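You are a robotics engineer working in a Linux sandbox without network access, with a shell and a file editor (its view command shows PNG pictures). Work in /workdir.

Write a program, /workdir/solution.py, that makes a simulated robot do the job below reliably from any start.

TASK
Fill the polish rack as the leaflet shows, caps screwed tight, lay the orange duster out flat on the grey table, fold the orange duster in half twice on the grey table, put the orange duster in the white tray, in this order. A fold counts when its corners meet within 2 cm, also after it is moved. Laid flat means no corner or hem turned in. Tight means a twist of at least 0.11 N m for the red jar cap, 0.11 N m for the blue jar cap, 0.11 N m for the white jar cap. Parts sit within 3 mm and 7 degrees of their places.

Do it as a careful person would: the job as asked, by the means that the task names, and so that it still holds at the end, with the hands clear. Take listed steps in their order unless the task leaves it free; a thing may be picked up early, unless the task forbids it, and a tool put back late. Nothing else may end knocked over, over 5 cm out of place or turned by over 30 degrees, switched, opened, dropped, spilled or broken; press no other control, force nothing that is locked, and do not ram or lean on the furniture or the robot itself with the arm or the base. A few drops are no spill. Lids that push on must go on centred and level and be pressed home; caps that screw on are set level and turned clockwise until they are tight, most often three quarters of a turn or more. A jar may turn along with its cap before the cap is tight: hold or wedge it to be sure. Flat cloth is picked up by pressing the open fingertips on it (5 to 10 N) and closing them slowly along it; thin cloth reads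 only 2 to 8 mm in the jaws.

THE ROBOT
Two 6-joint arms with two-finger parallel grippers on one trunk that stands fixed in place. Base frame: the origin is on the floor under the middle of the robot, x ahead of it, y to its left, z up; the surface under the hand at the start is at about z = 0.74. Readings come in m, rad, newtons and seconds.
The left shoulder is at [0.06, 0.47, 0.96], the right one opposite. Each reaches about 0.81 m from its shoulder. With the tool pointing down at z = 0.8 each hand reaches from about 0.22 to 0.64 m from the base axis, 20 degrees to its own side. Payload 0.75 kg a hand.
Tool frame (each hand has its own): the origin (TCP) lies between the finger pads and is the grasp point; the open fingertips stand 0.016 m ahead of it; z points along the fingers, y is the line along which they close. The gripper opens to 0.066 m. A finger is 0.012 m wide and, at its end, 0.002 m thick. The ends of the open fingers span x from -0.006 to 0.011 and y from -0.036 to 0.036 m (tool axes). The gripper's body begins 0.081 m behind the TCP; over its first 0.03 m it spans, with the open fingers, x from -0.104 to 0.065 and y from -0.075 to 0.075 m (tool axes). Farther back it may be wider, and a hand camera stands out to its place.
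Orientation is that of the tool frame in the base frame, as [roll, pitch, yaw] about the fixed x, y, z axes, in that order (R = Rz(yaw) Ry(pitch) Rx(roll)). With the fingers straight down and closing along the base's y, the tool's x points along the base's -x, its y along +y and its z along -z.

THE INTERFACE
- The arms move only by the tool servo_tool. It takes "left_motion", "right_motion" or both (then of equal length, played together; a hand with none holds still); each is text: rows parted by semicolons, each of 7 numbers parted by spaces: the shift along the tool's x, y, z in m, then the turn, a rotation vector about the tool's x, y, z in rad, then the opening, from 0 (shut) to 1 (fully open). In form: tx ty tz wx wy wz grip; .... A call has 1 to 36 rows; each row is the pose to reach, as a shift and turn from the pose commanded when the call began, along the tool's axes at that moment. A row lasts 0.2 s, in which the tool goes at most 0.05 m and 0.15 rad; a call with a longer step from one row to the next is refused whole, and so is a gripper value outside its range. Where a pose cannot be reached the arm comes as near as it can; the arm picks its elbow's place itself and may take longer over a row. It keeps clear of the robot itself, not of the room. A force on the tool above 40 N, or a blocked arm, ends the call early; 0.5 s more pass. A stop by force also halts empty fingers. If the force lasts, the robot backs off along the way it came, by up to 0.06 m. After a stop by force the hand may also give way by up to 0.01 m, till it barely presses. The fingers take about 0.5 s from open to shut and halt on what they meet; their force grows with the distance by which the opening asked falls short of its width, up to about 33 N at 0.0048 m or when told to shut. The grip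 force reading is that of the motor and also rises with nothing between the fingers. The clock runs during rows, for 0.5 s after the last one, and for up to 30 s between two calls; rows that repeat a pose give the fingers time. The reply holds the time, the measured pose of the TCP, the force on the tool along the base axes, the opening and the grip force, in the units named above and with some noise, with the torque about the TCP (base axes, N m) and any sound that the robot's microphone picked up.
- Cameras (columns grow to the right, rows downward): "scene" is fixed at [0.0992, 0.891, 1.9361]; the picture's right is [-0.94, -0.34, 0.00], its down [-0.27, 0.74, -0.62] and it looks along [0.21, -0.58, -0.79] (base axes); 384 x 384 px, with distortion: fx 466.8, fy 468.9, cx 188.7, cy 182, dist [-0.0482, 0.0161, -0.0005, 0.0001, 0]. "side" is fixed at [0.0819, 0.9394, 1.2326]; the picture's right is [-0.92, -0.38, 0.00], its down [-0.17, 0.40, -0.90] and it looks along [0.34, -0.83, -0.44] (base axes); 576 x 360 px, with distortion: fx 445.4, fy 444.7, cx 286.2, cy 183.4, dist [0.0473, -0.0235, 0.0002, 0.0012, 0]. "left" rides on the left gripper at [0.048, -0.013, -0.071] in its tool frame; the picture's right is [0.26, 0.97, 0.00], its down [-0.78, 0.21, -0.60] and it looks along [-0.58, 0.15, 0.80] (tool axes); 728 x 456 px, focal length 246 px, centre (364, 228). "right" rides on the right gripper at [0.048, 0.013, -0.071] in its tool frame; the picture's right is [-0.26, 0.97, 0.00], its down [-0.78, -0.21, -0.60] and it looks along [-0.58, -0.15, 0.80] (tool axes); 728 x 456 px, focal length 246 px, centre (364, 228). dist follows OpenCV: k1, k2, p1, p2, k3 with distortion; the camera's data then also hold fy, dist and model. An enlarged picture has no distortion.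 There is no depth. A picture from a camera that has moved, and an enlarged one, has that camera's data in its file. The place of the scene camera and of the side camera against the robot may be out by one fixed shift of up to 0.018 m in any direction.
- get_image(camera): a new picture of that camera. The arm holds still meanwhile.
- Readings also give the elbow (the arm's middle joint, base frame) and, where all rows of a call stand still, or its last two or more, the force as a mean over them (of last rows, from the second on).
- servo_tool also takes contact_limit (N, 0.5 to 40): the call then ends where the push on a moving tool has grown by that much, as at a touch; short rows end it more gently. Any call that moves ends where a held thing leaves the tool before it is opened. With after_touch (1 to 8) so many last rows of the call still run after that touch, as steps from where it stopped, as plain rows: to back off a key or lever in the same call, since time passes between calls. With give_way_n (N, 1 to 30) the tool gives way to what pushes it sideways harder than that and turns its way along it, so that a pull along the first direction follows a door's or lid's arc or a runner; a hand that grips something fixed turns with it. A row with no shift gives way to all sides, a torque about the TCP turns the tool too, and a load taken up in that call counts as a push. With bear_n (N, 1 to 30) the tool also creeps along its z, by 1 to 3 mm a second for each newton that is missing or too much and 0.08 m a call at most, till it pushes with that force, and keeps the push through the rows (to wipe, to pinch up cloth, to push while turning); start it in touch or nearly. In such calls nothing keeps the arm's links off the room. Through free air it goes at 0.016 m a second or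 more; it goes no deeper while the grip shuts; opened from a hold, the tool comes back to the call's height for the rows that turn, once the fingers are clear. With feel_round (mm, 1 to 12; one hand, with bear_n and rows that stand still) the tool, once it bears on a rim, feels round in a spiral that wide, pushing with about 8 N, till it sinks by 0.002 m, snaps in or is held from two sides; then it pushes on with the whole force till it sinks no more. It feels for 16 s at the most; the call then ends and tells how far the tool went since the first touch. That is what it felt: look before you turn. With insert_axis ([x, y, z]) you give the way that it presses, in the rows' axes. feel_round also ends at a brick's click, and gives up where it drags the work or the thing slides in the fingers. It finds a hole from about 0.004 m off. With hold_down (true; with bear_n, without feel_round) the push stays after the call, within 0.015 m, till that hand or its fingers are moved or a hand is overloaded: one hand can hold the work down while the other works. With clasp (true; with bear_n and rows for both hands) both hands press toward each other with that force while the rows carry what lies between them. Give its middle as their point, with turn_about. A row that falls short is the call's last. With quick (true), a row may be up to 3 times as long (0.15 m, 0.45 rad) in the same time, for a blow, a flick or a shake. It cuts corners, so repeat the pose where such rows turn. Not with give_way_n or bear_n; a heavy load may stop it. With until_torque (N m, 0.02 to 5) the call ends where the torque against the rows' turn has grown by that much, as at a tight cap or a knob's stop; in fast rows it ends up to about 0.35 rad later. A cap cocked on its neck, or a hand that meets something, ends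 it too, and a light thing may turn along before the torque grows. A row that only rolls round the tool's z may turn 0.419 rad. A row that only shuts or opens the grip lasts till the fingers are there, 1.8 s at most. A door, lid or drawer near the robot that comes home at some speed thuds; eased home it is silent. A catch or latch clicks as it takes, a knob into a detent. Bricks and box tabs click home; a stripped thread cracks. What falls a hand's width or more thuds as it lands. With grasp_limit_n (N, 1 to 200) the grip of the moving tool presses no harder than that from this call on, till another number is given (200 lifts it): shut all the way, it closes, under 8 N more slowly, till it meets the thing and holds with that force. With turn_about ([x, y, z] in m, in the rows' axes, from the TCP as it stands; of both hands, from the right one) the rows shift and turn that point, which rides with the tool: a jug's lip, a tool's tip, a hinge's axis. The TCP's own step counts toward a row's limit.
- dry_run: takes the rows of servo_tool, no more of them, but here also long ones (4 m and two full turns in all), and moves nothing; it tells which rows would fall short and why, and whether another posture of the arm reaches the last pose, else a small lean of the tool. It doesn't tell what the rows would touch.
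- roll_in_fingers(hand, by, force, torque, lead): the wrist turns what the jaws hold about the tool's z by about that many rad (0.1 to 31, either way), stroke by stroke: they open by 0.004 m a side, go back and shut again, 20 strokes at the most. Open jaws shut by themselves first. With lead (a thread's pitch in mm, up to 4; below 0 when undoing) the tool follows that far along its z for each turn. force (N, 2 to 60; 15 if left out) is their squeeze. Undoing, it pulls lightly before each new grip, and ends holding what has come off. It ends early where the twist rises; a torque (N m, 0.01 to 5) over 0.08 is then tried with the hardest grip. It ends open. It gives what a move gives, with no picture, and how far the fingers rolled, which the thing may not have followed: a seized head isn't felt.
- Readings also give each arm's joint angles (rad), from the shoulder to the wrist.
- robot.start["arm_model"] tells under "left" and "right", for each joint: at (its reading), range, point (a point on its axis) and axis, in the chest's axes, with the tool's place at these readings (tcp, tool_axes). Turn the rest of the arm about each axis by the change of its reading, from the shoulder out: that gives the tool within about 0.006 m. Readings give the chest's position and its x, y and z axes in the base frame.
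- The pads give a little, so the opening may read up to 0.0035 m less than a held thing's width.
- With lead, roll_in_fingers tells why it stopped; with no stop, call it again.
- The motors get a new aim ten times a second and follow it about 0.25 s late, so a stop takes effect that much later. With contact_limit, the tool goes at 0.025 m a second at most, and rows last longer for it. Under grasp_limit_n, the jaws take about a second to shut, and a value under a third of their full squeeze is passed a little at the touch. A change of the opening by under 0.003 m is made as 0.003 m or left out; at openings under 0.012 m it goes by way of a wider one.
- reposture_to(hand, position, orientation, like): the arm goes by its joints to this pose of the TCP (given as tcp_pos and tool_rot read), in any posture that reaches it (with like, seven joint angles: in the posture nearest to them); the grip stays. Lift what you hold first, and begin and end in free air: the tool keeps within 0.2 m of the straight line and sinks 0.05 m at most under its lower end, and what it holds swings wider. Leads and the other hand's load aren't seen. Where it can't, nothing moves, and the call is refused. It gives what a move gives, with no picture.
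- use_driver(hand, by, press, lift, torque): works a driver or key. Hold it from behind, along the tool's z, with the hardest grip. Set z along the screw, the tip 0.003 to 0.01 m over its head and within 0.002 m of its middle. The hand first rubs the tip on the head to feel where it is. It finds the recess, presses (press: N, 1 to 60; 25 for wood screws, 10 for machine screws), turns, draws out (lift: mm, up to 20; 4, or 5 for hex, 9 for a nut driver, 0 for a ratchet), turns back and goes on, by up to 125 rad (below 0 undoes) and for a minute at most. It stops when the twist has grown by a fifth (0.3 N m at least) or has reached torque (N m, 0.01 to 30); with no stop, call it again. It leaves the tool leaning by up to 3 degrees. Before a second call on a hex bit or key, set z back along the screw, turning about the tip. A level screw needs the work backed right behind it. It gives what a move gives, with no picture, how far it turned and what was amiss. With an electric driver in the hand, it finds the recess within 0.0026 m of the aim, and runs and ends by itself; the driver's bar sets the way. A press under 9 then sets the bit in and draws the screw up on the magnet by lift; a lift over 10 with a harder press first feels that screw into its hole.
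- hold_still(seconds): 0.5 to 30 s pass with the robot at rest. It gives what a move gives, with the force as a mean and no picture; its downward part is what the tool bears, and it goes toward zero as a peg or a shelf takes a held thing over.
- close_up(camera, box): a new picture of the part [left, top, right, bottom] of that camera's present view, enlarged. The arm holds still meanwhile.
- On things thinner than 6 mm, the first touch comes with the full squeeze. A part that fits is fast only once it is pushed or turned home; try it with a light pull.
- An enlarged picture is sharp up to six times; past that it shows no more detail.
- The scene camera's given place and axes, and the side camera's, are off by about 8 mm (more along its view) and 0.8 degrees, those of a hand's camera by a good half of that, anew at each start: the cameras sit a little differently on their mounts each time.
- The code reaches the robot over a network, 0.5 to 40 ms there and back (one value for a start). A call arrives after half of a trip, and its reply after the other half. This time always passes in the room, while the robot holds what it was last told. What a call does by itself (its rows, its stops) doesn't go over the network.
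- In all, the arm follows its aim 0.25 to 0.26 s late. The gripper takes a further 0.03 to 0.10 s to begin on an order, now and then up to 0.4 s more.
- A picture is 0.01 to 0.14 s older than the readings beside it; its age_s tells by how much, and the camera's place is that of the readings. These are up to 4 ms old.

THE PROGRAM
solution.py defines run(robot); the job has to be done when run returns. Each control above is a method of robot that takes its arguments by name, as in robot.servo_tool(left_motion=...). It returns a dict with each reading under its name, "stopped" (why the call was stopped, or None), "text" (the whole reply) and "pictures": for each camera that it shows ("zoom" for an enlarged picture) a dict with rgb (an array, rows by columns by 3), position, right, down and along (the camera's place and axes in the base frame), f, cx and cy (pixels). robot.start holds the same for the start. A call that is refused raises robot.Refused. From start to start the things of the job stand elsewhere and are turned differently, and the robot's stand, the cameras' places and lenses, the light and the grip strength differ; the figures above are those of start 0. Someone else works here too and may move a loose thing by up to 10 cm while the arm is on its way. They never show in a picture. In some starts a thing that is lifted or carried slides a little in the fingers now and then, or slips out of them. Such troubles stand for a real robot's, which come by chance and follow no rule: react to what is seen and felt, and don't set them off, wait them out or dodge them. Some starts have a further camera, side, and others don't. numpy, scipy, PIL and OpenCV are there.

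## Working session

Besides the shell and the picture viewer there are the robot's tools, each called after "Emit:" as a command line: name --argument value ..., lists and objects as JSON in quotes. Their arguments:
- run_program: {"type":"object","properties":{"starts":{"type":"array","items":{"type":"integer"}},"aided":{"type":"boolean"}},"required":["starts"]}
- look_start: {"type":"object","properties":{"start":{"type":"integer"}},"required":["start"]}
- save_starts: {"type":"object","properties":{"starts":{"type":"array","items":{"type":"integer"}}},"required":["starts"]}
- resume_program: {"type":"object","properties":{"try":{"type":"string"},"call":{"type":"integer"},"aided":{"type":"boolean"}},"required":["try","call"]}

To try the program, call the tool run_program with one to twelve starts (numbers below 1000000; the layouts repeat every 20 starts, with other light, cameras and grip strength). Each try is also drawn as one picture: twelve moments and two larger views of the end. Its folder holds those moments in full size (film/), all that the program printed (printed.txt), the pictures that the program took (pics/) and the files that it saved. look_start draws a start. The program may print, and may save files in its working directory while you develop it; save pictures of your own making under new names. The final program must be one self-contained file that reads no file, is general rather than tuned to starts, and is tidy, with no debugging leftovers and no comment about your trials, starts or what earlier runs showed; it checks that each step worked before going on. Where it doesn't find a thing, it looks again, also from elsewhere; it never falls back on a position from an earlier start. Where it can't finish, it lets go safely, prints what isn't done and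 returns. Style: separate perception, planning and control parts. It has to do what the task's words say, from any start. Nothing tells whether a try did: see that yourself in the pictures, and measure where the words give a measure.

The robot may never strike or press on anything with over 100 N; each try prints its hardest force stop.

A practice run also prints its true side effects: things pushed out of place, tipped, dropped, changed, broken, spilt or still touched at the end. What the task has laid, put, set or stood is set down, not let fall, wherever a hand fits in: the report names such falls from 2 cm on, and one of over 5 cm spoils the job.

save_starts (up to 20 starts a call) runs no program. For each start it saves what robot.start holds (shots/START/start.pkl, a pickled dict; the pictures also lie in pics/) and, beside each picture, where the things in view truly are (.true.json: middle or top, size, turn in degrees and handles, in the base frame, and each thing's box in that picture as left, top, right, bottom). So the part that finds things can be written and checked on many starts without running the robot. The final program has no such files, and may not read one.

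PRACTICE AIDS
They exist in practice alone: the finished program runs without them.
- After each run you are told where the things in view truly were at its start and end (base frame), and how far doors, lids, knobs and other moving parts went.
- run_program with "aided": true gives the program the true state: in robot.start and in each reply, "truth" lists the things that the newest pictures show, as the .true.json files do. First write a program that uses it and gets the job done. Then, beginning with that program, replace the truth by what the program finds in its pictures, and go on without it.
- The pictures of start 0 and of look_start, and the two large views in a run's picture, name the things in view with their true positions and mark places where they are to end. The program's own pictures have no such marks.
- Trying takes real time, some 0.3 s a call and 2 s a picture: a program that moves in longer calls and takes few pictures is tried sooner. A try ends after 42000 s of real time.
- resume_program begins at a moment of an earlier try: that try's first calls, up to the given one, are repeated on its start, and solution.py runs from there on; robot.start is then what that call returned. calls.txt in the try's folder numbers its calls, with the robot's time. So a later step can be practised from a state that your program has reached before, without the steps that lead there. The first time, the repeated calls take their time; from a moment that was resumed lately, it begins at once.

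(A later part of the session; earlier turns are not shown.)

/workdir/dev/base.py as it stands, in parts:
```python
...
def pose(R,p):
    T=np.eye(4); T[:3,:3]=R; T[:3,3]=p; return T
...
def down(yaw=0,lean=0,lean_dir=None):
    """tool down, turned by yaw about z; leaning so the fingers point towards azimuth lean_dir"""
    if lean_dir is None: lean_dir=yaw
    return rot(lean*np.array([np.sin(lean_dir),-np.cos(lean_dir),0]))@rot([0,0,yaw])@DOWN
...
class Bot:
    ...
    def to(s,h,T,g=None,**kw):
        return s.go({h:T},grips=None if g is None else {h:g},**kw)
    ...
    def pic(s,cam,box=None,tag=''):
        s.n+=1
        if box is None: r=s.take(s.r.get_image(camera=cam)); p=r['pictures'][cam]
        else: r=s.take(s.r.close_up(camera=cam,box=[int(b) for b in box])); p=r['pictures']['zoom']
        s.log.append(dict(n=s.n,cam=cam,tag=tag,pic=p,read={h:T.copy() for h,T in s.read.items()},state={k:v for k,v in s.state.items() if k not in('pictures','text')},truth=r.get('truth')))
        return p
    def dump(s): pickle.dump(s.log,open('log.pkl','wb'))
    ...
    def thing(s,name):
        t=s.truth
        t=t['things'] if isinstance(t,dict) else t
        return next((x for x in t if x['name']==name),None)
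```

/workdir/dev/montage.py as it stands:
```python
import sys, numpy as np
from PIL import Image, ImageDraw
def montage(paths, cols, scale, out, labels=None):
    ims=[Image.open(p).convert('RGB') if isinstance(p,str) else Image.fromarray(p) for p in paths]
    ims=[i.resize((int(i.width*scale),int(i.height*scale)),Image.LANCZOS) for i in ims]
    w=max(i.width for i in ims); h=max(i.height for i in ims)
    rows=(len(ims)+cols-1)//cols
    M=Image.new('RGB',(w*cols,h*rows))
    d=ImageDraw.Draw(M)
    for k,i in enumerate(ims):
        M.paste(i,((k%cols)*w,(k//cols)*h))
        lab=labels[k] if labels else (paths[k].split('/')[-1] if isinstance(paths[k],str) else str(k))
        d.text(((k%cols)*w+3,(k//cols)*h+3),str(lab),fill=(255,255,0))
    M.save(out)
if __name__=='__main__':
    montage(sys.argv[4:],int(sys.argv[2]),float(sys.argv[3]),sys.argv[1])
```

Emit:
run_program --starts '[0,2,5]' --aided true

```text
start 0: the program ran to its end; ended at 83 s after 94 calls; force stops 0; side effects: none; picture: runs/004_start0/film.png
truly, at the start (base frame, m): coarse compound jar middle [0.435, 0.398, 0.773], turned -90.0 degrees; fine compound jar middle [0.435, 0.336, 0.773], turned -90.0 degrees; finish compound jar middle [0.435, 0.46, 0.773], turned -90.0 degrees; rough sanding block middle [0.4, 0.243, 0.774], turned -90.0 degrees; smooth sanding block middle [0.4, 0.289, 0.774], turned -90.0 degrees; red jar cap middle [0.365, 0.336, 0.753], turned 90.0 degrees; blue jar cap middle [0.318, 0.485, 0.752], turned -142.0 degrees; white jar cap middle [0.365, 0.398, 0.753], turned 90.0 degrees; orange duster middle [0.37, -0.2, 0.764], its own corners [[0.382, -0.18, 0.747], [0.447, -0.255, 0.75], [0.416, -0.161, 0.789], [0.269, -0.097, 0.782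]], 31% lying open; grey table top [0.598, 0.045, 0.74], turned -90.0 degrees; linen tray top [0.657, -0.304, 0.744], turned -96.0 degrees; hard rubber board middle [0.46, 0.355, 0.743], turned -90.0 degrees; blue dish middle [0.398, -0.204, 0.755], turned -86.0 degrees; beech polish rack middle [0.53, 0.355, 0.759], turned -90.0 degrees
truly, at the end (base frame, m): coarse compound jar middle [0.435, 0.398, 0.773], turned -90.0 degrees; fine compound jar middle [0.435, 0.336, 0.773], turned -90.0 degrees; finish compound jar middle [0.435, 0.46, 0.773], turned -90.0 degrees; rough sanding block middle [0.4, 0.243, 0.774], turned -90.0 degrees; smooth sanding block middle [0.4, 0.289, 0.774], turned -90.0 degrees; red jar cap middle [0.365, 0.336, 0.753], turned 90.0 degrees; blue jar cap middle [0.318, 0.485, 0.752], turned -142.0 degrees; white jar cap middle [0.365, 0.398, 0.753], turned 90.0 degrees; orange duster middle [0.37, -0.2, 0.764], its own corners [[0.382, -0.18, 0.747], [0.447, -0.255, 0.75], [0.416, -0.161, 0.789], [0.269, -0.097, 0.782]], 31% lying open; grey table top [0.598, 0.045, 0.74], turned -90.0 degrees; linen tray top [0.657, -0.304, 0.744], turned -96.0 degrees; hard rubber board middle [0.46, 0.355, 0.743], turned -90.0 degrees; beech polish rack middle [0.53, 0.355, 0.759], turned -90.0 degrees; blue dish middle [0.398, -0.204, 0.755], turned -86.0 degrees
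, -0.2, -2.8] M [-0.08, -0.1, 0.01] open 0.066 0.0 stop None
step 2 -1 t 69.8 left [0.4085, 0.3545, 1.0221] err [-1.5 -0.5  0.1] [-0.55  0.4  -0.03] F [-0.7, -0.3, -0.5] M [0.0, 0.07, 0.04] open 0.066 0.0 stop None
step 2 -1 t 70.5 left [0.4085, 0.3545, 1.0221] err [-1.5 -0.5  1.1] [-0.55  0.4  -0.03] F [0.3, -0.5, 1.5] M [0.07, 0.25, 0.05] open 0.066 0.0 stop None
step 2 -1 t 71.2 left [0.409, 0.3545, 1.022] err [-1.  -0.5  2. ] [-0.49  0.23 -0.03] F [1.4, -0.4, 2.4] M [0.09, 0.26, 0.01] open 0.066 0.0 stop None
step 2 -1 t 71.9 left [0.4095, 0.3544, 1.0219] err [-0.5 -0.6  2.9] [-0.49  0.11 -0.03] F [1.8, -1.2, 2.5] M [0.06, 0.27, 0.02] open 0.066 0.0 stop None
step 2 -1 t 72.7 left [0.4099, 0.3543, 1.0216] err [-0.1 -0.7  3.6] [-0.61 -0.    0.09] F [3.9, -1.3, 3.4] M [0.06, 0.29, 0.01] open 0.066 0.1 stop None
step 2 -1 t 73.3 left [0.4101, 0.3543, 1.0214] err [ 0.1 -0.7  4.4] [-0.61 -0.12  0.09] F [2.7, -1.2, 3.8] M [0.11, 0.23, -0.01] open 0.066 0.1 stop None
step 2 -1 t 74.0 left [0.4102, 0.3544, 1.0207] err [ 0.2 -0.6  4.7] [-0.61 -0.23  0.09] F [1.8, -1.5, 4.0] M [0.07, 0.28, 0.0] open 0.066 0.0 stop None
step 2 1 t 74.8 left [0.4102, 0.3545, 1.0206] err [ 0.2 -0.5  3.6] [-0.61 -0.23  0.09] F [1.9, -0.7, 3.6] M [0.09, 0.26, 0.01] open 0.066 0.0 stop None
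step 2 1 t 75.5 left [0.4101, 0.3545, 1.0204] err [ 0.1 -0.5  2.4] [-0.61 -0.23  0.09] F [3.5, -1.2, 2.5] M [0.0, 0.06, 0.06] open 0.066 0.0 stop None
step 2 1 t 76.2 left [0.41, 0.3546, 1.0202] err [-0.  -0.4  1.2] [-0.61 -0.12  0.09] F [2.9, -0.8, 1.0] M [-0.06, -0.09, 0.04] open 0.066 0.0 stop None
step 2 1 t 76.9 left [0.4099, 0.3546, 1.0202] err [-0.1 -0.4  0.2] [-0.61 -0.12  0.09] F [1.0, -0.2, -0.3] M [-0.1, -0.23, 0.03] open 0.066 0.0 stop None
 t 78.0 left [0.4101, 0.3546, 1.0201] err [ 0.1 -0.4  0.1] [-0.61 -0.12  0.09] F [0.4, -0.2, -0.1] M [-0.1, -0.21, -0.02] open 0.066 0.1 stop None
 t 79.3 left [0.4099, 0.3547, 1.0202] err [-0.1 -0.3  0.2] [-0.61 -0.    0.09] F [-3.5, 0.2, -2.0] M [-0.07, -0.24, 0.05] open 0.0499 0.0 stop None
 t 80.4 left [0.4097, 0.3548, 1.0203] err [-0.3 -0.2  0.3] [-0.61 -0.    0.09] F [-3.2, 0.6, -1.8] M [-0.01, -0.26, -0.01] open 0.0331 0.0 stop None
 t 81.7 left [0.4098, 0.3551, 1.0203] err [-0.2  0.1  0.3] [-0.49 -0.    0.09] F [1.6, -0.6, -0.7] M [-0.03, 0.1, -0.03] open 0.0161 0.2 stop None
 t 83.0 left [0.4095, 0.3551, 1.0203] err [-0.5  0.1  0.3] [-0.49  0.11  0.09] F [-2.9, 0.3, -2.3] M [-0.05, -0.27, 0.02] open 0.0 25.3 stop None
time 65.17669486999512

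start 2: the program ran to its end; ended at 85 s after 94 calls; force stops 0; side effects: none; picture: runs/004_start2/film.png
truly, at the start (base frame, m): coarse compound jar middle [0.485, 0.348, 0.773], turned -90.0 degrees; fine compound jar middle [0.485, 0.286, 0.773], turned -90.0 degrees; finish compound jar middle [0.445, 0.443, 0.773], turned -45.0 degrees; rough sanding block middle [0.45, 0.193, 0.774], turned -90.0 degrees; smooth sanding block middle [0.45, 0.239, 0.774], turned -90.0 degrees; red jar cap middle [0.415, 0.286, 0.753], turned 90.0 degrees; blue jar cap middle [0.362, 0.444, 0.751], turned -52.0 degrees; white jar cap middle [0.415, 0.348, 0.753], turned 90.0 degrees; orange duster middle [0.409, -0.369, 0.764], its own corners [[0.42, -0.348, 0.747], [0.49, -0.419, 0.75], [0.453, -0.327, 0.789], [0.303, -0.271, 0.782]], 31% lying open; grey table top [0.648, -0.005, 0.74], turned -90.0 degrees; linen tray top [0.695, -0.39, 0.744], turned -89.0 degrees; blue dish middle [0.437, -0.371, 0.755], turned -82.0 degrees; hard rubber board middle [0.51, 0.305, 0.743], turned -90.0 degrees; beech polish rack middle [0.58, 0.305, 0.759], turned -90.0 degrees
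truly, at the end (base frame, m): coarse compound jar middle [0.485, 0.348, 0.773], turned -90.0 degrees; fine compound jar middle [0.485, 0.286, 0.773], turned -90.0 degrees; finish compound jar middle [0.445, 0.443, 0.773], turned -45.0 degrees; rough sanding block middle [0.45, 0.193, 0.774], turned -90.0 degrees; smooth sanding block middle [0.45, 0.239, 0.774], turned -90.0 degrees; red jar cap middle [0.415, 0.286, 0.753], turned 90.0 degrees; blue jar cap middle [0.362, 0.444, 0.751], turned -52.0 degrees; white jar cap middle [0.415, 0.348, 0.753], turned 90.0 degrees; orange duster middle [0.409, -0.369, 0.764], its own corners [[0.42, -0.348, 0.747], [0.49, -0.419, 0.75], [0.453, -0.327, 0.789], [0.303, -0.271, 0.782]], 31% lying open; grey table top [0.648, -0.005, 0.74], turned -90.0 degrees; linen tray top [0.695, -0.39, 0.744], turned -89.0 degrees; hard rubber board middle [0.51, 0.305, 0.743], turned -90.0 degrees; beech polish rack middle [0.58, 0.305, 0.759], turned -90.0 degrees; blue dish middle [0.437, -0.371, 0.755], turned -82.0 degrees
0 stop None
step 2 -1 t 70.8 left [0.4321, 0.3051, 1.0347] err [-27.9   0.1  12.7] [-0.61 -0.92  0.09] F [-2.4, 1.4, -0.6] M [0.02, 0.12, -0.02] open 0.066 0.0 stop None
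step 2 -1 t 71.5 left [0.4323, 0.305, 1.0347] err [-27.7   0.   13.7] [-0.61 -0.92  0.09] F [-0.7, -0.4, 1.4] M [0.09, 0.27, 0.0] open 0.066 0.0 stop None
step 2 -1 t 72.2 left [0.4329, 0.3049, 1.0337] err [-27.1  -0.1  13.7] [-0.66 -1.09  0.08] F [2.5, -1.3, 4.1] M [0.09, 0.26, -0.01] open 0.066 0.0 stop None
step 2 -1 t 72.9 left [0.4326, 0.305, 1.0331] err [-27.4   0.   14.1] [-0.72 -1.03  0.08] F [4.9, -1.5, 3.0] M [0.05, 0.25, 0.01] open 0.066 0.0 stop None
step 2 -1 t 73.7 left [0.4323, 0.3049, 1.0318] err [-27.7  -0.1  13.8] [-0.72 -1.03  0.08] F [4.3, -1.9, 3.4] M [0.12, 0.23, 0.03] open 0.066 0.0 stop None
step 2 -1 t 74.4 left [0.4326, 0.3048, 1.0314] err [-27.4  -0.2  14.4] [-0.72 -1.09  0.08] F [2.7, -2.5, 3.8] M [0.11, 0.24, 0.02] open 0.066 0.1 stop None
step 2 -1 t 75.1 left [0.4325, 0.305, 1.03] err [-27.5   0.   14. ] [-0.72 -1.09  0.08] F [4.4, -1.4, 3.7] M [0.08, 0.26, 0.03] open 0.066 0.1 stop None
step 2 1 t 75.8 left [0.4325, 0.305, 1.0299] err [-27.5   0.   12.9] [-0.72 -1.09  0.08] F [1.1, 0.1, 0.3] M [-0.03, 0.07, -0.02] open 0.066 0.1 stop None
step 2 1 t 76.5 left [0.4323, 0.3051, 1.0299] err [-27.7   0.1  11.9] [-0.66 -0.97  0.09] F [-5.7, 2.2, -4.5] M [-0.08, -0.21, 0.01] open 0.066 0.2 stop None
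step 2 1 t 77.3 left [0.432, 0.3052, 1.0305] err [-28.    0.2  11.5] [-0.61 -0.92  0.09] F [-6.4, 2.9, -4.2] M [-0.14, -0.21, 0.02] open 0.066 0.0 stop None
step 2 1 t 78.0 left [0.4322, 0.3051, 1.0306] err [-27.8   0.1  10.6] [-0.61 -0.92  0.09] F [-6.2, 2.1, -4.4] M [-0.1, -0.2, 0.0] open 0.066 0.1 stop None
 t 79.1 left [0.4323, 0.305, 1.0308] err [-27.7   0.   10.8] [-0.61 -0.97  0.09] F [-4.7, 1.6, -3.9] M [-0.11, -0.17, -0.02] open 0.066 0.1 stop None
 t 80.5 left [0.4322, 0.3045, 1.0312] err [-27.8  -0.5  11.2] [-0.78 -0.92  0.09] F [-5.1, 0.8, -3.5] M [-0.04, -0.23, -0.01] open 0.0499 0.0 stop None
 t 81.8 left [0.4326, 0.3056, 1.0312] err [-27.4   0.6  11.2] [-0.49 -0.97  0.09] F [-5.6, 3.4, -3.3] M [-0.12, -0.24, -0.03] open 0.0329 0.0 stop None
 t 83.2 left [0.4322, 0.3049, 1.0317] err [-27.8  -0.1  11.7] [-0.61 -0.92  0.09] F [-5.7, 2.5, -3.3] M [-0.04, -0.2, 0.01] open 0.0161 0.1 stop None
 t 84.5 left [0.4323, 0.3049, 1.0317] err [-27.7  -0.1  11.7] [-0.61 -0.92  0.09] F [-0.8, 0.1, -0.7] M [0.02, 0.16, 0.0] open 0.0 25.2 stop None
time 61.33590245246887

start 5: the program ran to its end; ended at 83 s after 94 calls; force stops 0; side effects: none; picture: runs/004_start5/film.png
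truly, at the start (base frame, m): coarse compound jar middle [0.438, 0.432, 0.773], turned 67.0 degrees; fine compound jar middle [0.435, 0.336, 0.773], turned -90.0 degrees; finish compound jar middle [0.441, 0.516, 0.77], turned -77.0 degrees; rough sanding block middle [0.4, 0.243, 0.774], turned -90.0 degrees; smooth sanding block middle [0.4, 0.289, 0.774], turned -90.0 degrees; red jar cap middle [0.365, 0.336, 0.753], turned 90.0 degrees; blue jar cap middle [0.338, 0.488, 0.753], turned 113.0 degrees; white jar cap middle [0.365, 0.398, 0.753], turned 90.0 degrees; orange duster middle [0.354, -0.295, 0.764], its own corners [[0.369, -0.277, 0.747], [0.425, -0.359, 0.75], [0.406, -0.262, 0.789], [0.267, -0.18, 0.782]], 32% lying open; grey table top [0.598, 0.045, 0.74], turned -90.0 degrees; linen tray top [0.649, -0.317, 0.744], turned -75.0 degrees; hard rubber board middle [0.46, 0.355, 0.743], turned -90.0 degrees; beech polish rack middle [0.53, 0.355, 0.759], turned -90.0 degrees; blue dish middle [0.382, -0.303, 0.755], turned -93.0 degrees
truly, at the end (base frame, m): coarse compound jar middle [0.438, 0.432, 0.773], turned 67.0 degrees; fine compound jar middle [0.435, 0.336, 0.773], turned -90.0 degrees; finish compound jar middle [0.441, 0.516, 0.77], turned -77.0 degrees; rough sanding block middle [0.4, 0.243, 0.774], turned -90.0 degrees; smooth sanding block middle [0.4, 0.289, 0.774], turned -90.0 degrees; red jar cap middle [0.365, 0.336, 0.753], turned 90.0 degrees; blue jar cap middle [0.338, 0.488, 0.753], turned 113.0 degrees; white jar cap middle [0.365, 0.398, 0.753], turned 90.0 degrees; orange duster middle [0.354, -0.295, 0.764], its own corners [[0.369, -0.277, 0.747], [0.425, -0.359, 0.75], [0.406, -0.262, 0.789], [0.267, -0.18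, 0.782]], 32% lying open; grey table top [0.598, 0.045, 0.74], turned -90.0 degrees; linen tray top [0.649, -0.317, 0.744], turned -75.0 degrees; hard rubber board middle [0.46, 0.355, 0.743], turned -90.0 degrees; beech polish rack middle [0.53, 0.355, 0.759], turned -90.0 degrees; blue dish middle [0.382, -0.303, 0.755], turned -93.0 degrees
F [-4.5, 0.3, -3.0] M [-0.12, -0.15, -0.01] open 0.066 0.1 stop None
step 2 -1 t 70.1 left [0.4088, 0.3547, 1.0211] err [-1.2 -0.3 -0.9] [-0.21  0.17 -0.21] F [-2.0, 0.3, -0.9] M [-0.03, 0.05, 0.0] open 0.066 0.0 stop None
step 2 -1 t 70.8 left [0.4094, 0.3546, 1.021] err [-0.6 -0.4  0. ] [-0.21  0.11 -0.21] F [0.9, -1.6, 1.3] M [0.07, 0.19, 0.04] open 0.066 0.0 stop None
step 2 -1 t 71.5 left [0.41, 0.3544, 1.0212] err [-0.  -0.6  1.2] [-0.32 -0.11 -0.21] F [3.7, -1.7, 2.9] M [0.05, 0.28, 0.01] open 0.066 0.0 stop None
step 2 -1 t 72.2 left [0.4104, 0.3543, 1.0211] err [ 0.4 -0.7  2.1] [-0.32 -0.23 -0.21] F [3.6, -1.5, 3.4] M [0.05, 0.21, 0.01] open 0.066 0.0 stop None
step 2 -1 t 73.0 left [0.4106, 0.3545, 1.0201] err [ 0.6 -0.5  2.1] [-0.38 -0.29 -0.21] F [4.6, -2.0, 4.2] M [0.04, 0.2, -0.01] open 0.066 0.0 stop None
step 2 -1 t 73.7 left [0.4103, 0.3544, 1.0194] err [ 0.3 -0.6  2.4] [-0.38 -0.29 -0.21] F [4.9, -2.0, 4.5] M [0.02, 0.22, 0.0] open 0.066 0.0 stop None
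step 2 -1 t 74.4 left [0.4104, 0.3543, 1.0187] err [ 0.4 -0.7  2.7] [-0.38 -0.29 -0.21] F [3.1, -1.2, 4.7] M [0.05, 0.2, 0.02] open 0.066 0.1 stop None
step 2 1 t 75.1 left [0.4103, 0.3543, 1.0185] err [ 0.3 -0.7  1.5] [-0.38 -0.29 -0.21] F [1.4, -0.4, 1.4] M [-0.04, -0.04, 0.05] open 0.066 0.1 stop None
step 2 1 t 75.8 left [0.4102, 0.3543, 1.0184] err [ 0.2 -0.7  0.4] [-0.38 -0.29 -0.21] F [2.3, -0.1, 1.8] M [-0.06, -0.07, 0.02] open 0.066 0.0 stop None
step 2 1 t 76.5 left [0.4096, 0.3547, 1.0185] err [-0.4 -0.3 -0.5] [-0.32 -0.11 -0.21] F [-0.6, -0.4, -1.5] M [-0.06, -0.19, 0.04] open 0.066 0.0 stop None
step 2 1 t 77.2 left [0.4091, 0.3548, 1.0186] err [-0.9 -0.2 -1.4] [-0.21  0.11 -0.21] F [-3.4, 1.1, -3.0] M [-0.1, -0.16, -0.03] open 0.066 0.0 stop None
 t 78.3 left [0.4092, 0.3549, 1.0187] err [-0.8 -0.1 -1.3] [-0.21  0.   -0.21] F [-2.1, 0.6, -2.8] M [-0.08, -0.22, -0.02] open 0.066 0.0 stop None
 t 79.7 left [0.409, 0.3553, 1.019] err [-1.   0.3 -1. ] [-0.09  0.11 -0.21] F [-1.4, 1.2, -3.1] M [-0.13, -0.23, 0.02] open 0.0501 0.1 stop None
 t 80.8 left [0.4091, 0.3552, 1.019] err [-0.9  0.2 -1. ] [-0.09  0.   -0.21] F [1.6, -0.7, 1.6] M [0.13, 0.19, -0.04] open 0.033 0.0 stop None
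 t 82.2 left [0.4091, 0.3551, 1.019] err [-0.9  0.1 -1. ] [-0.21  0.   -0.21] F [1.5, -1.0, 1.4] M [0.13, 0.2, 0.01] open 0.0171 0.1 stop None
 t 83.5 left [0.4092, 0.355, 1.019] err [-0.8  0.  -1. ] [-0.21  0.   -0.21] F [1.5, -0.3, 1.5] M [0.14, 0.2, -0.02] open 0.0 17.8 stop None
time 61.55451989173889
```

```bash
cd /workdir; sed -n 2,52p runs/004_start0/printed.txt | sed 's/open.*//' | cut -c1-150; sed -n 2,20p runs/004_start2/printed.txt | sed 's/F.*stop//' | cut -c1-170; python3 - <<'EOF'
import sys,pickle; sys.path.insert(0,'dev')
from montage import montage
L=pickle.load(open('runs/004_start0/log.pkl','rb'))
montage([l['pic']['rgb'] for l in L[:18]]+[L[-3]['pic']['rgb'],L[-1]['pic']['rgb']],4,.66,'view/m.png')
EOF
```

```text
(-0.05, 0, 1.02, 0, 0) t 2.1 left [0.4115, 0.3534, 1.0149] err [ 1.5 -1.6 -5.1] [0.2  1.38 0.09] F [9.4, -3.4, 1.4] M [0.14, 0.26, 0.02] 
(-0.05, 0, 1.02, 0, -0.4) t 3.9 left [0.408, 0.3545, 1.0235] err [-2.  -0.5  3.5] [-0.45 -0.74  0.15] F [-9.3, 2.7, -3.4] M [0.0, -0.31, 0.03] 
(0, 0, 1.0, 0, -0.5) t 5.2 left [0.4594, 0.3551, 1.0016] err [-0.6  0.1  1.6] [-0.43 -0.23 -0.2 ] F [-13.1, 2.8, -4.0] M [-0.06, -0.29, 0.04] 
(0.05, 0, 0.95, 0, -0.4) t 6.7 left [0.5093, 0.3539, 0.951] err [-0.7 -1.1  1. ] [-0.72  0.29 -0.19] F [-14.2, 2.0, -1.4] M [0.0, 0.17, 0.04] 
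(0.05, 0, 0.95, 0, 0) t 8.4 left [0.5104, 0.3556, 0.937] err [  0.4   0.6 -13. ] [-0.09  2.01  0.02] F [13.1, -2.5, 0.3] M [0.0, 0.27, -0.01] 
(0.05, 0.08, 0.92, 0, 0) t 9.9 left [0.5099, 0.4317, 0.9072] err [ -0.1  -3.3 -12.8] [-0.43  1.89 -0.02] F [11.6, -1.8, -0.6] M [0.03, 0.3, 0.03] 
(0.05, -0.08, 0.92, 0, 0) t 12.0 left [0.5099, 0.2759, 0.925] err [-0.1  0.9  5. ] [-0.49 -0.06  0.02] F [-10.5, 5.7, -3.0] M [-0.16, -0.25, 0.01] 
(0.05, 0, 0.92, 0.8, 0) t 14.6 left [0.508, 0.353, 0.9078] err [ -2.   -2.  -12.2] [-0.08  1.89 -0.44] F [12.1, -3.2, -0.6] M [0.12, 0.27, -0.04] 
(0.05, 0, 0.92, -0.8, 0) t 18.7 left [0.5081, 0.3543, 0.9075] err [ -1.9  -0.7 -12.5] [-0.05  1.77  0.55] F [7.7, -1.8, -2.0] M [-0.01, 0.15, 0.04] 
(0.05, 0, 0.92, -1.5, 0) t 21.0 left [0.5087, 0.3542, 0.908] err [ -1.3  -0.8 -12. ] [-0.22  1.51  0.14] F [2.7, -1.0, -3.7] M [0.0, -0.3, 0.04] 
(0.05, 0, 0.92, 1.5, 0) t 27.9 left [0.5082, 0.3541, 0.9097] err [ -1.8  -0.9 -10.3] [-0.18  1.48 -0.14] F [-1.0, 0.2, -3.8] M [-0.08, -0.22, 0.06] 
(0.08, 0, 0.86, 0, 0) t 31.8 left [0.5378, 0.352, 0.8634] err [-2.2 -3.   3.4] [-0.61  0.12 -0.09] F [-7.0, 1.7, 1.8] M [0.09, 0.27, 0.0] 
(0.08, 0.08, 0.85, 0, 0) t 33.3 left [0.5414, 0.4325, 0.8466] err [ 1.4 -2.5 -3.4] [-0.78  0.52 -0.09] F [5.3, -0.8, 1.4] M [0.08, 0.26, -0.05] 
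(0.08, -0.08, 0.85, 0, 0) t 35.4 left [0.5403, 0.2746, 0.8543] err [ 0.3 -0.4  4.3] [-0.78 -0.17 -0.09] F [-11.2, 5.0, -0.4] M [-0.13, -0.18, 0.02] 
(0.08, -0.08, 0.85, 0, 0.3) t 37.0 left [0.5372, 0.2757, 0.8352] err [ -2.8   0.7 -14.8] [ 0.59  1.95 -0.04] F [10.9, -4.9, -2.6] M [0.14, 0.28, 0.05]
(-0.05, 0, 0.85, 0, 0) t 39.1 left [0.4088, 0.3543, 0.8433] err [-1.2 -0.7 -6.7] [-0.09  0.92 -0.02] F [7.7, -1.7, -4.4] M [-0.06, -0.28, -0.03] 
(-0.1, 0.1, 0.85, 0, 0) t 40.8 left [0.3587, 0.451, 0.845] err [-1.3 -4.  -5. ] [-0.61  1.2  -0.02] F [8.5, -1.7, -3.2] M [0.02, 0.29, 0.0] 
(-0.05, 0, 1.02, 0, 0) t 43.1 left [0.4074, 0.3546, 1.0214] err [-2.6 -0.4  1.4] [-0.72 -0.29 -0.04] F [-8.7, 3.9, -3.6] M [-0.14, -0.28, -0.03] 
time 36.74026918411255
step 0 1 t 43.8 left [0.4084, 0.3541, 1.0222] err [-2.6 -0.9  2.2] [-0.72 -0.29 -0.04] F [-7.9, 3.1, -4.0] M [-0.14, -0.26, 0.02] 
step 0 1 t 44.5 left [0.4099, 0.3536, 1.0224] err [-2.1 -1.4  2.4] [-0.72 -0.29 -0.04] F [-7.8, 2.7, -4.2] M [-0.14, -0.24, 0.04] 
step 0 1 t 45.2 left [0.4104, 0.3536, 1.0223] err [-2.6 -1.4  2.3] [-0.72 -0.29 -0.04] F [-8.3, 2.5, -3.8] M [-0.12, -0.25, 0.04] 
step 0 1 t 45.9 left [0.4106, 0.3539, 1.0224] err [-3.4 -1.1  2.4] [-0.72 -0.29 -0.04] F [-7.9, 2.3, -3.7] M [-0.14, -0.25, 0.01] 
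step 0 -1 t 46.6 left [0.4107, 0.3539, 1.0225] err [-2.3 -1.1  2.5] [-0.72 -0.29  0.09] F [-8.9, 2.4, -3.3] M [-0.14, -0.23, 0.03] 
step 0 -1 t 47.3 left [0.4108, 0.3539, 1.0226] err [-1.2 -1.1  2.6] [-0.72 -0.4   0.09] F [-5.0, 1.0, -2.8] M [-0.12, -0.27, 0.03] 
step 0 -1 t 48.0 left [0.4108, 0.3539, 1.0226] err [-0.2 -1.1  2.6] [-0.66 -0.29  0.09] F [0.7, -1.0, 1.1] M [-0.08, -0.05, 0.02] 
step 0 -1 t 48.8 left [0.4108, 0.354, 1.0224] err [ 0.8 -1.   2.4] [-0.66 -0.29  0.09] F [0.6, 0.4, 2.2] M [-0.06, -0.01, 0.01] 
step 0 -1 t 49.5 left [0.4105, 0.354, 1.022] err [ 1.5 -1.   2. ] [-0.66 -0.23  0.09] F [1.3, -0.3, 2.0] M [-0.11, -0.06, -0.03] 
step 0 -1 t 50.1 left [0.4095, 0.3545, 1.0206] err [ 1.5 -0.5  0.6] [-0.61  0.   -0.02] F [4.5, -0.8, 3.1] M [-0.03, 0.02, 0.01] 
step 0 -1 t 50.9 left [0.4085, 0.3547, 1.0194] err [ 1.5 -0.3 -0.6] [-0.49  0.34  0.04] F [5.7, -1.3, 1.9] M [-0.05, 0.02, -0.04] 
step 0 -1 t 51.6 left [0.407, 0.3551, 1.0175] err [ 1.   0.1 -2.5] [-0.38  0.57  0.03] F [6.5, -1.0, 2.9] M [0.01, 0.15, -0.02] 
step 0 1 t 52.3 left [0.4069, 0.3551, 1.0174] err [-0.1  0.1 -2.6] [-0.38  0.57  0.03] F [4.0, -0.9, 0.5] M [-0.05, 0.03, 0.0] 
step 0 1 t 53.0 left [0.4069, 0.3551, 1.0175] err [-1.1  0.1 -2.5] [-0.38  0.57  0.03] F [-0.4, 0.5, -1.8] M [-0.04, -0.04, 0.03] 
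step 0 1 t 53.7 left [0.407, 0.3551, 1.0176] err [-2.   0.1 -2.4] [-0.38  0.52  0.03] F [-3.3, 1.3, -3.8] M [-0.06, -0.13, 0.01] 
step 0 1 t 54.4 left [0.4077, 0.3548, 1.0187] err [-2.3 -0.2 -1.3] [-0.49  0.4  -0.02] F [-6.3, 1.5, -4.2] M [-0.05, -0.16, 0.01] 
step 1 1 t 55.1 left [0.4079, 0.3552, 1.0189] err [-2.1 -0.8 -1.1] [-0.49  0.4  -0.02] F [-5.1, 1.7, -3.3] M [-0.08, -0.09, 0.02] 
step 1 1 t 55.8 left [0.4084, 0.3557, 1.019] err [-1.6 -1.3 -1. ] [-0.49  0.29  0.09] F [-3.9, 0.4, -3.1] M [-0.04, 0.0, 0.03] 
step 1 1 t 56.5 left [0.4087, 0.3569, 1.0189] err [-1.3 -1.1 -1.1] [-0.49  0.29  0.09] F [-1.3, 0.8, -1.6] M [-0.01, 0.0, 0.01] 
step 1 1 t 57.2 left [0.409, 0.3577, 1.0191] err [-1.  -1.3 -0.9] [-0.49  0.29  0.09] F [-0.5, -1.3, -0.7] M [-0.04, 0.03, 0.03] 
step 1 -1 t 57.9 left [0.409, 0.3577, 1.0191] err [-1.  -0.3 -0.9] [-0.49  0.29  0.09] F [-2.4, 1.5, -2.9] M [-0.09, -0.17, 0.01] 
step 1 -1 t 58.6 left [0.4091, 0.3577, 1.0193] err [-0.9  0.7 -0.7] [-0.49  0.29  0.09] F [-2.8, 1.2, -3.0] M [-0.07, -0.14, -0.03] 
step 1 -1 t 59.3 left [0.4092, 0.3577, 1.0194] err [-0.8  1.7 -0.6] [-0.49  0.29  0.09] F [-3.7, 1.3, -1.6] M [-0.04, -0.06, -0.04] 
step 1 -1 t 60.0 left [0.4089, 0.3562, 1.0196] err [-1.1  1.2 -0.4] [-0.49  0.29 -0.02] F [-3.6, 1.3, -1.7] M [-0.1, -0.08, -0.05] 
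step 1 -1 t 60.7 left [0.4086, 0.3554, 1.0198] err [-1.4  1.4 -0.2] [-0.49  0.17 -0.02] F [-5.6, 2.9, -3.6] M [-0.07, -0.13, -0.03] 
step 1 -1 t 61.4 left [0.4087, 0.3546, 1.0201] err [-1.3  1.6  0.1] [-0.49  0.17 -0.02] F [-5.9, 2.3, -3.4] M [-0.08, -0.12, 0.0] 
step 1 -1 t 62.1 left [0.4083, 0.3533, 1.0201] err [-1.7  1.3  0.1] [-0.49  0.17 -0.02] F [-5.1, 1.7, -1.9] M [-0.04, -0.01, 0.01] 
step 1 -1 t 62.8 left [0.4081, 0.3519, 1.0203] err [-1.9  0.9  0.3] [-0.49  0.11  0.03] F [-5.4, 3.2, -2.4] M [-0.06, -0.02, -0.04] 
step 1 1 t 63.5 left [0.4081, 0.3518, 1.0204] err [-1.9 -0.2  0.4] [-0.49  0.11  0.03] F [-5.2, 2.2, -2.4] M [-0.06, -0.04, -0.03] 
step 1 1 t 64.2 left [0.4082, 0.3518, 1.0205] err [-1.8 -1.2  0.5] [-0.49  0.11  0.03] F [-2.2, 0.1, -2.0] M [-0.04, -0.02, 0.01] 
step 1 1 t 64.9 left [0.4085, 0.3524, 1.0205] err [-1.5 -1.6  0.5] [-0.49  0.11  0.03] F [-1.7, -0.6, -1.3] M [-0.02, -0.01, 0.05] 
step 1 1 t 65.6 left [0.4089, 0.354, 1.0206] err [-1.1 -1.   0.6] [-0.49  0.11  0.03] F [0.0, -1.3, 0.2] M [-0.03, -0.04, 0.01] 
(-0.05, 0, 1.02, 0, 0) t 2.6 left [0.4587, 0.3037, 1.0224] err [-1.3 -1.3  2.4] [-0.43 -0.23  0.09]  None
(-0.05, 0, 1.02, 0, -0.4) t 4.3 left [0.4585, 0.3037, 1.0221] err [-1.5 -1.3  2.1] [-0.56 -0.34 -0.26]  None
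(0, 0, 1.0, 0, -0.5) t 5.2 left [0.4927, 0.3028, 1.0076] err [-17.3  -2.2   7.6] [-0.55 -2.23 -0.33]  None
(0.05, 0, 0.95, 0, -0.4) t 6.4 left [0.535, 0.3019, 0.9704] err [-25.   -3.1  20.4] [-0.73 -1.49 -0.08]  None
(0.05, 0, 0.95, 0, 0) t 8.2 left [0.5315, 0.3056, 0.945] err [-28.5   0.6  -5. ] [0.2  1.49 0.09]  None
(0.05, 0.08, 0.92, 0, 0) t 9.7 left [0.5348, 0.3818, 0.9182] err [-25.2  -3.2  -1.8] [-0.38  0.8   0.09]  None
(0.05, -0.08, 0.92, 0, 0) t 11.8 left [0.534, 0.2249, 0.9369] err [-26.   -0.1  16.9] [-0.72 -1.2   0.08]  None
(0.05, 0, 0.92, 0.8, 0) t 14.4 left [0.5337, 0.3015, 0.9201] err [-26.3  -3.5   0.1] [-0.19  0.71 -0.25]  None
(0.05, 0, 0.92, -0.8, 0) t 18.5 left [0.5332, 0.3033, 0.9197] err [-26.8  -1.7  -0.3] [-0.22  0.63  0.31]  None
(0.05, 0, 0.92, -1.5, 0) t 20.9 left [0.5335, 0.3035, 0.9203] err [-26.5  -1.5   0.3] [-0.27  0.59  0.14]  None
(0.05, 0, 0.92, 1.5, 0) t 27.8 left [0.5338, 0.304, 0.9217] err [-26.2  -1.    1.7] [-0.14  0.39 -0.25]  None
(0.08, 0, 0.86, 0, 0) t 31.8 left [0.5633, 0.3018, 0.8775] err [-26.7  -3.2  17.5] [-0.83 -0.8   0.2 ]  None
(0.08, 0.08, 0.85, 0, 0) t 33.3 left [0.5634, 0.3811, 0.8476] err [-26.6  -3.9  -2.4] [-0.49  0.97  0.1 ]  None
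(0.08, -0.08, 0.85, 0, 0) t 35.5 left [0.5651, 0.223, 0.8681] err [-24.9  -2.   18.1] [-0.78 -1.2   0.08]  None
(0.08, -0.08, 0.85, 0, 0.3) t 37.0 left [0.5632, 0.2256, 0.8474] err [-26.8   0.6  -2.6] [0.31 0.86 0.18]  None
(-0.05, 0, 0.85, 0, 0) t 39.2 left [0.4356, 0.3019, 0.8526] err [-24.4  -3.1   2.6] [-0.09 -0.29 -0.09]  None
(-0.1, 0.1, 0.85, 0, 0) t 40.9 left [0.3844, 0.4029, 0.8547] err [-25.6  -2.1   4.7] [-0.61  0.11  0.03]  None
(-0.05, 0, 1.02, 0, 0) t 43.3 left [0.4303, 0.3075, 1.0361] err [-29.7   2.5  16.1] [-0.89 -1.43  0.08]  None
time 33.216923236846924
```

View /workdir/view/m.png

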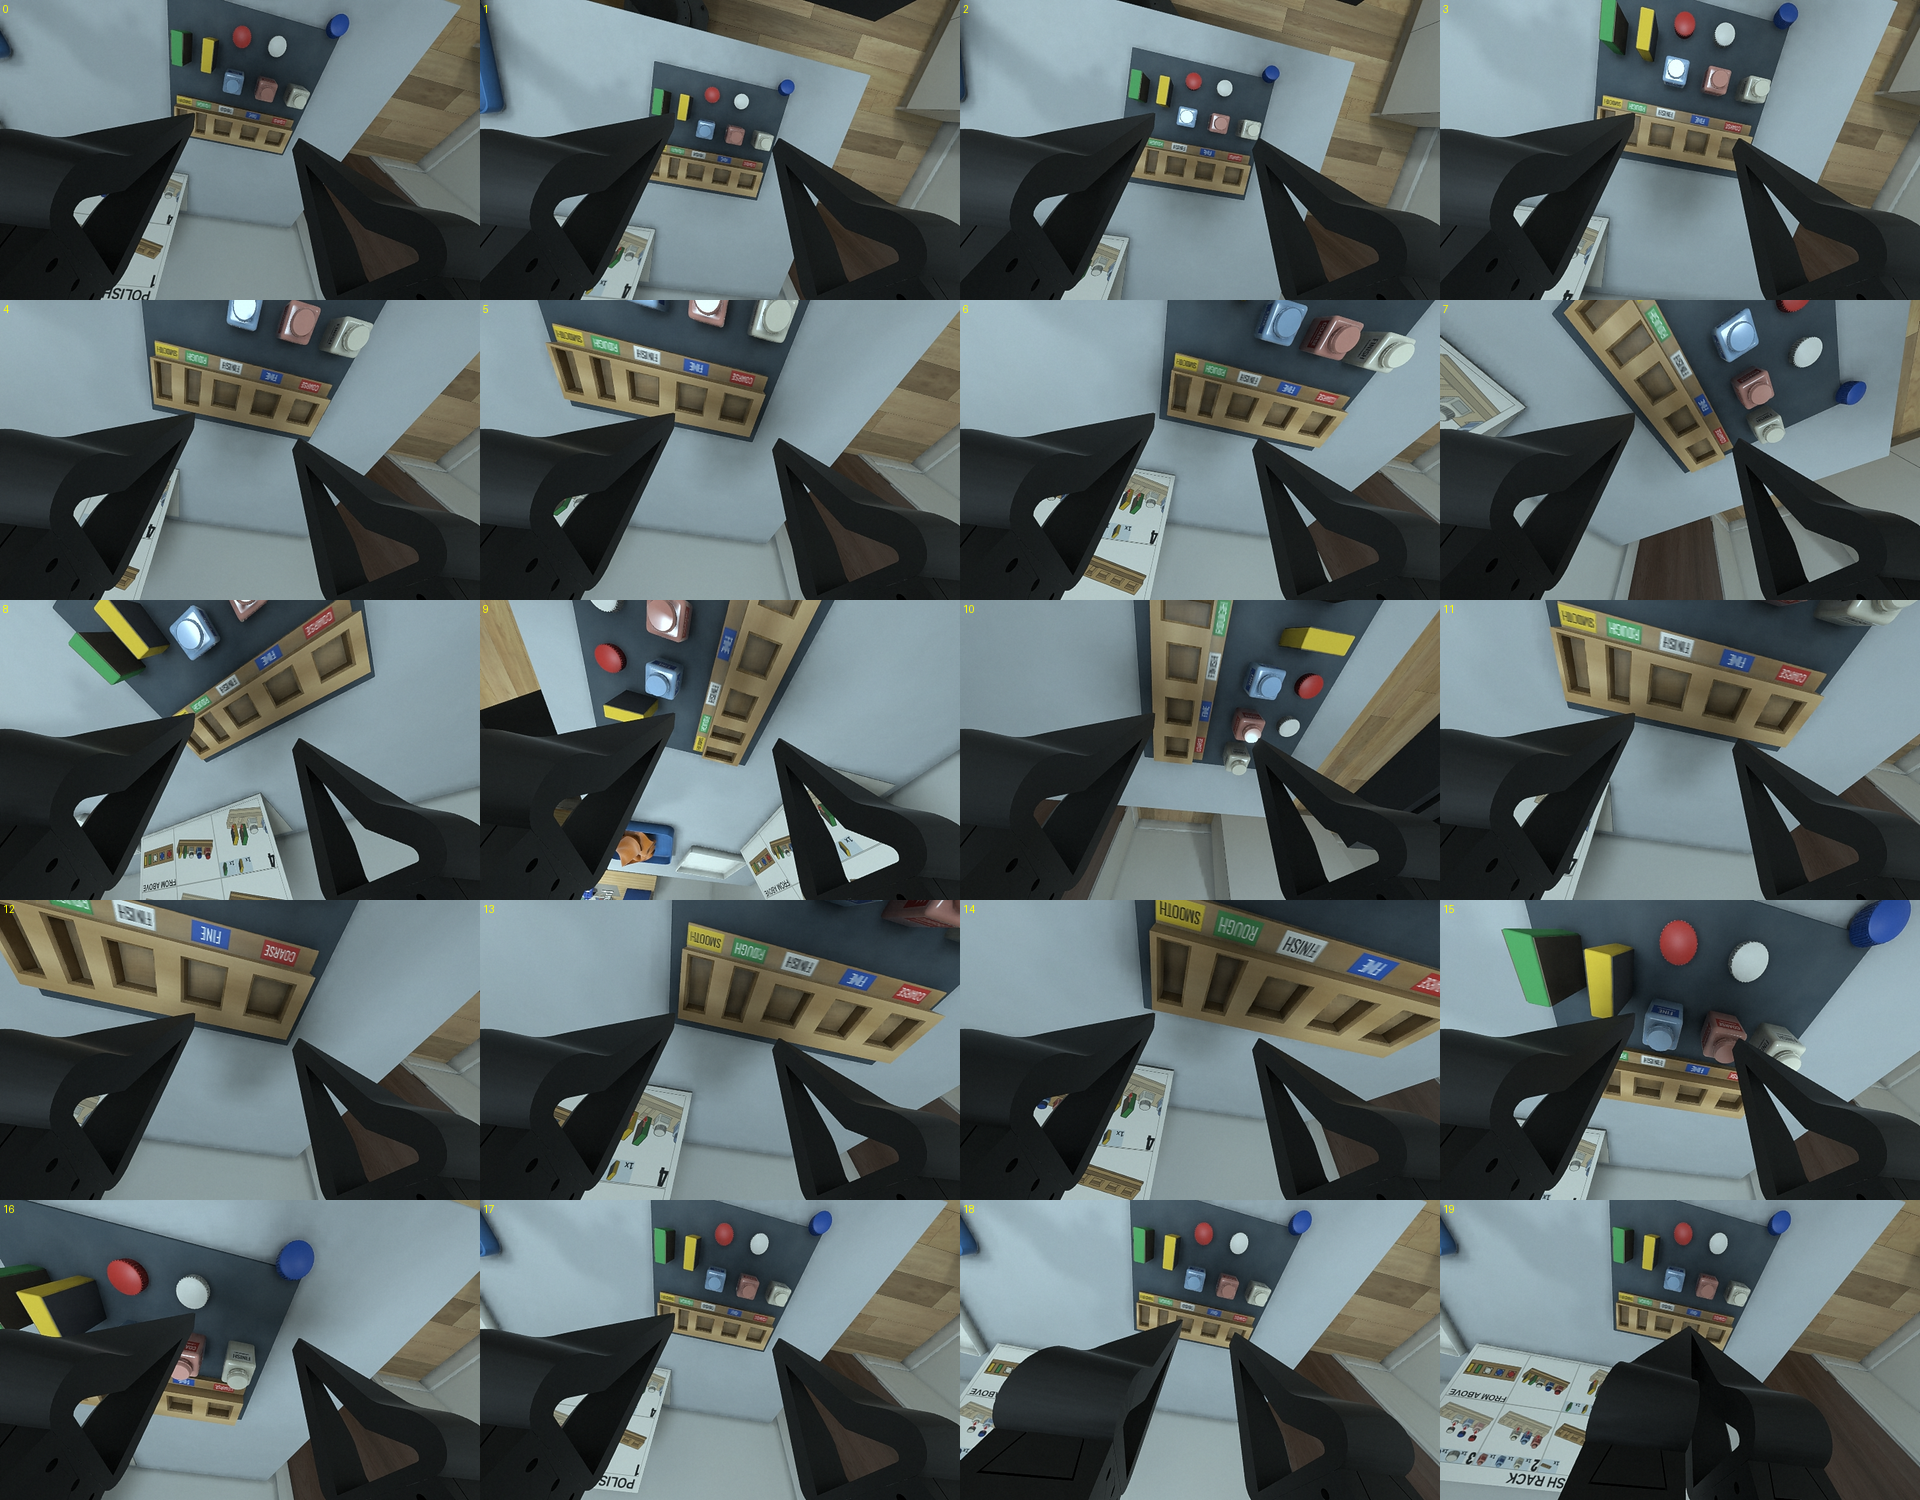

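```bash
cd /workdir; cat >> dev/base.py <<'EOF'
def project(p,P):
    d=np.atleast_2d(P)-p['position']
    z=d@p['along']
    return np.c_[p['f']*(d@p['right'])/z+p['cx'],p.get('fy',p['f'])*(d@p['down'])/z+p['cy']]
def box_at(p,P,rad):
    c=project(p,P)[0]; r=p['f']*rad/np.linalg.norm(np.array(P)-p['position'])
    H,W=p['rgb'].shape[:2]
    return [max(0,c[0]-r),max(0,c[1]-r),min(W,c[0]+r),min(H,c[1]+r)]
import sys
class _Quiet:
    def __init__(s): s.f=open('out.txt','w')
    def write(s,x): s.f.write(x); s.f.flush()
    def flush(s): pass
def quiet(): sys.stdout=_Quiet()
EOF
cat > exp/e2.py <<'EOF'
def run(robot):
    quiet()
    b=Bot(robot); h='right'
    d=b.thing('orange duster'); print(d)
    c=np.array(d['centre']); k=np.array(d['own_corners'][3])
    b.to('left',pose(down(),[.35,.45,1.0]))
    b.to(h,pose(down(0,-.3),[c[0]+.06,c[1],.95]),hold=1); p=b.pic(h); b.pic(h,box_at(p,c,.17))
    b.to(h,pose(down(0,0),[k[0]+.03,k[1],.88]),hold=1); p=b.pic(h); b.pic(h,box_at(p,k,.08))
    for cam in ('scene','side'):
        b.pic(cam,box_at(robot.start['pictures'][cam],c,.17))
    b.dump()
EOF
cat dev/base.py exp/e2.py > solution.py
cat > dev/show.py <<'EOF'
import sys,pickle,glob; sys.path.insert(0,'/workdir/dev')
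from montage import montage
run=glob.glob('/workdir/runs/%s*'%sys.argv[1])[0]
L=pickle.load(open(run+'/log.pkl','rb'))
sel=eval(sys.argv[4]) if len(sys.argv)>4 else range(len(L))
sel=[i for i in sel if i<len(L)]
montage([L[i]['pic']['rgb'] for i in sel],int(sys.argv[2]),float(sys.argv[3]),'/workdir/view/m.png',['%d %s'%(i,L[i]['tag']) for i in sel])
EOF
```

```text
(no output)
```

Emit:
run_program --starts '[7]' --aided true

```text
start 7: the program ran to its end; ended at 8 s after 9 calls; force stops 0; side effects: none; picture: runs/005_start7/film.png
truly, at the start (base frame, m): coarse compound jar middle [0.485, 0.348, 0.773], turned -90.0 degrees; fine compound jar middle [0.485, 0.286, 0.773], turned -90.0 degrees; finish compound jar middle [0.492, 0.459, 0.771], turned 99.0 degrees; rough sanding block middle [0.45, 0.193, 0.774], turned -90.0 degrees; smooth sanding block middle [0.45, 0.239, 0.774], turned -90.0 degrees; red jar cap middle [0.415, 0.286, 0.753], turned 90.0 degrees; blue jar cap middle [0.406, 0.444, 0.753], turned -120.0 degrees; white jar cap middle [0.43, 0.389, 0.753], turned -86.0 degrees; orange duster middle [0.408, -0.352, 0.764], its own corners [[0.422, -0.334, 0.747], [0.479, -0.415, 0.75], [0.459, -0.319, 0.789], [0.319, -0.239, 0.782]], 32% lying open; grey table top [0.648, -0.005, 0.74], turned -90.0 degrees; linen tray top [0.708, -0.382, 0.744], turned -71.0 degrees; blue dish middle [0.435, -0.36, 0.755], turned -92.0 degrees; hard rubber board middle [0.51, 0.305, 0.743], turned -90.0 degrees
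truly, at the end (base frame, m): coarse compound jar middle [0.485, 0.348, 0.773], turned -90.0 degrees; fine compound jar middle [0.485, 0.286, 0.773], turned -90.0 degrees; finish compound jar middle [0.492, 0.459, 0.771], turned 99.0 degrees; rough sanding block middle [0.45, 0.193, 0.774], turned -90.0 degrees; smooth sanding block middle [0.45, 0.239, 0.774], turned -90.0 degrees; red jar cap middle [0.415, 0.286, 0.753], turned 90.0 degrees; blue jar cap middle [0.406, 0.444, 0.753], turned -120.0 degrees; white jar cap middle [0.43, 0.389, 0.753], turned -86.0 degrees; orange duster middle [0.408, -0.352, 0.764], its own corners [[0.422, -0.334, 0.747], [0.479, -0.415, 0.75], [0.459, -0.319, 0.789], [0.319, -0.239, 0.782]], 32% lying open; grey table top [0.648, -0.005, 0.74], turned -90.0 degrees; linen tray top [0.708, -0.382, 0.744], turned -71.0 degrees; blue dish middle [0.435, -0.36, 0.755], turned -92.0 degrees; hard rubber board middle [0.51, 0.305, 0.743], turned -90.0 degrees; beech polish rack middle [0.58, 0.305, 0.759], turned -90.0 degrees; white tray middle [0.708, -0.382, 0.752], turned -71.0 degrees
```

```bash
cd /workdir; python3 dev/show.py 005 3 0.9
```

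```text
(no output)
```

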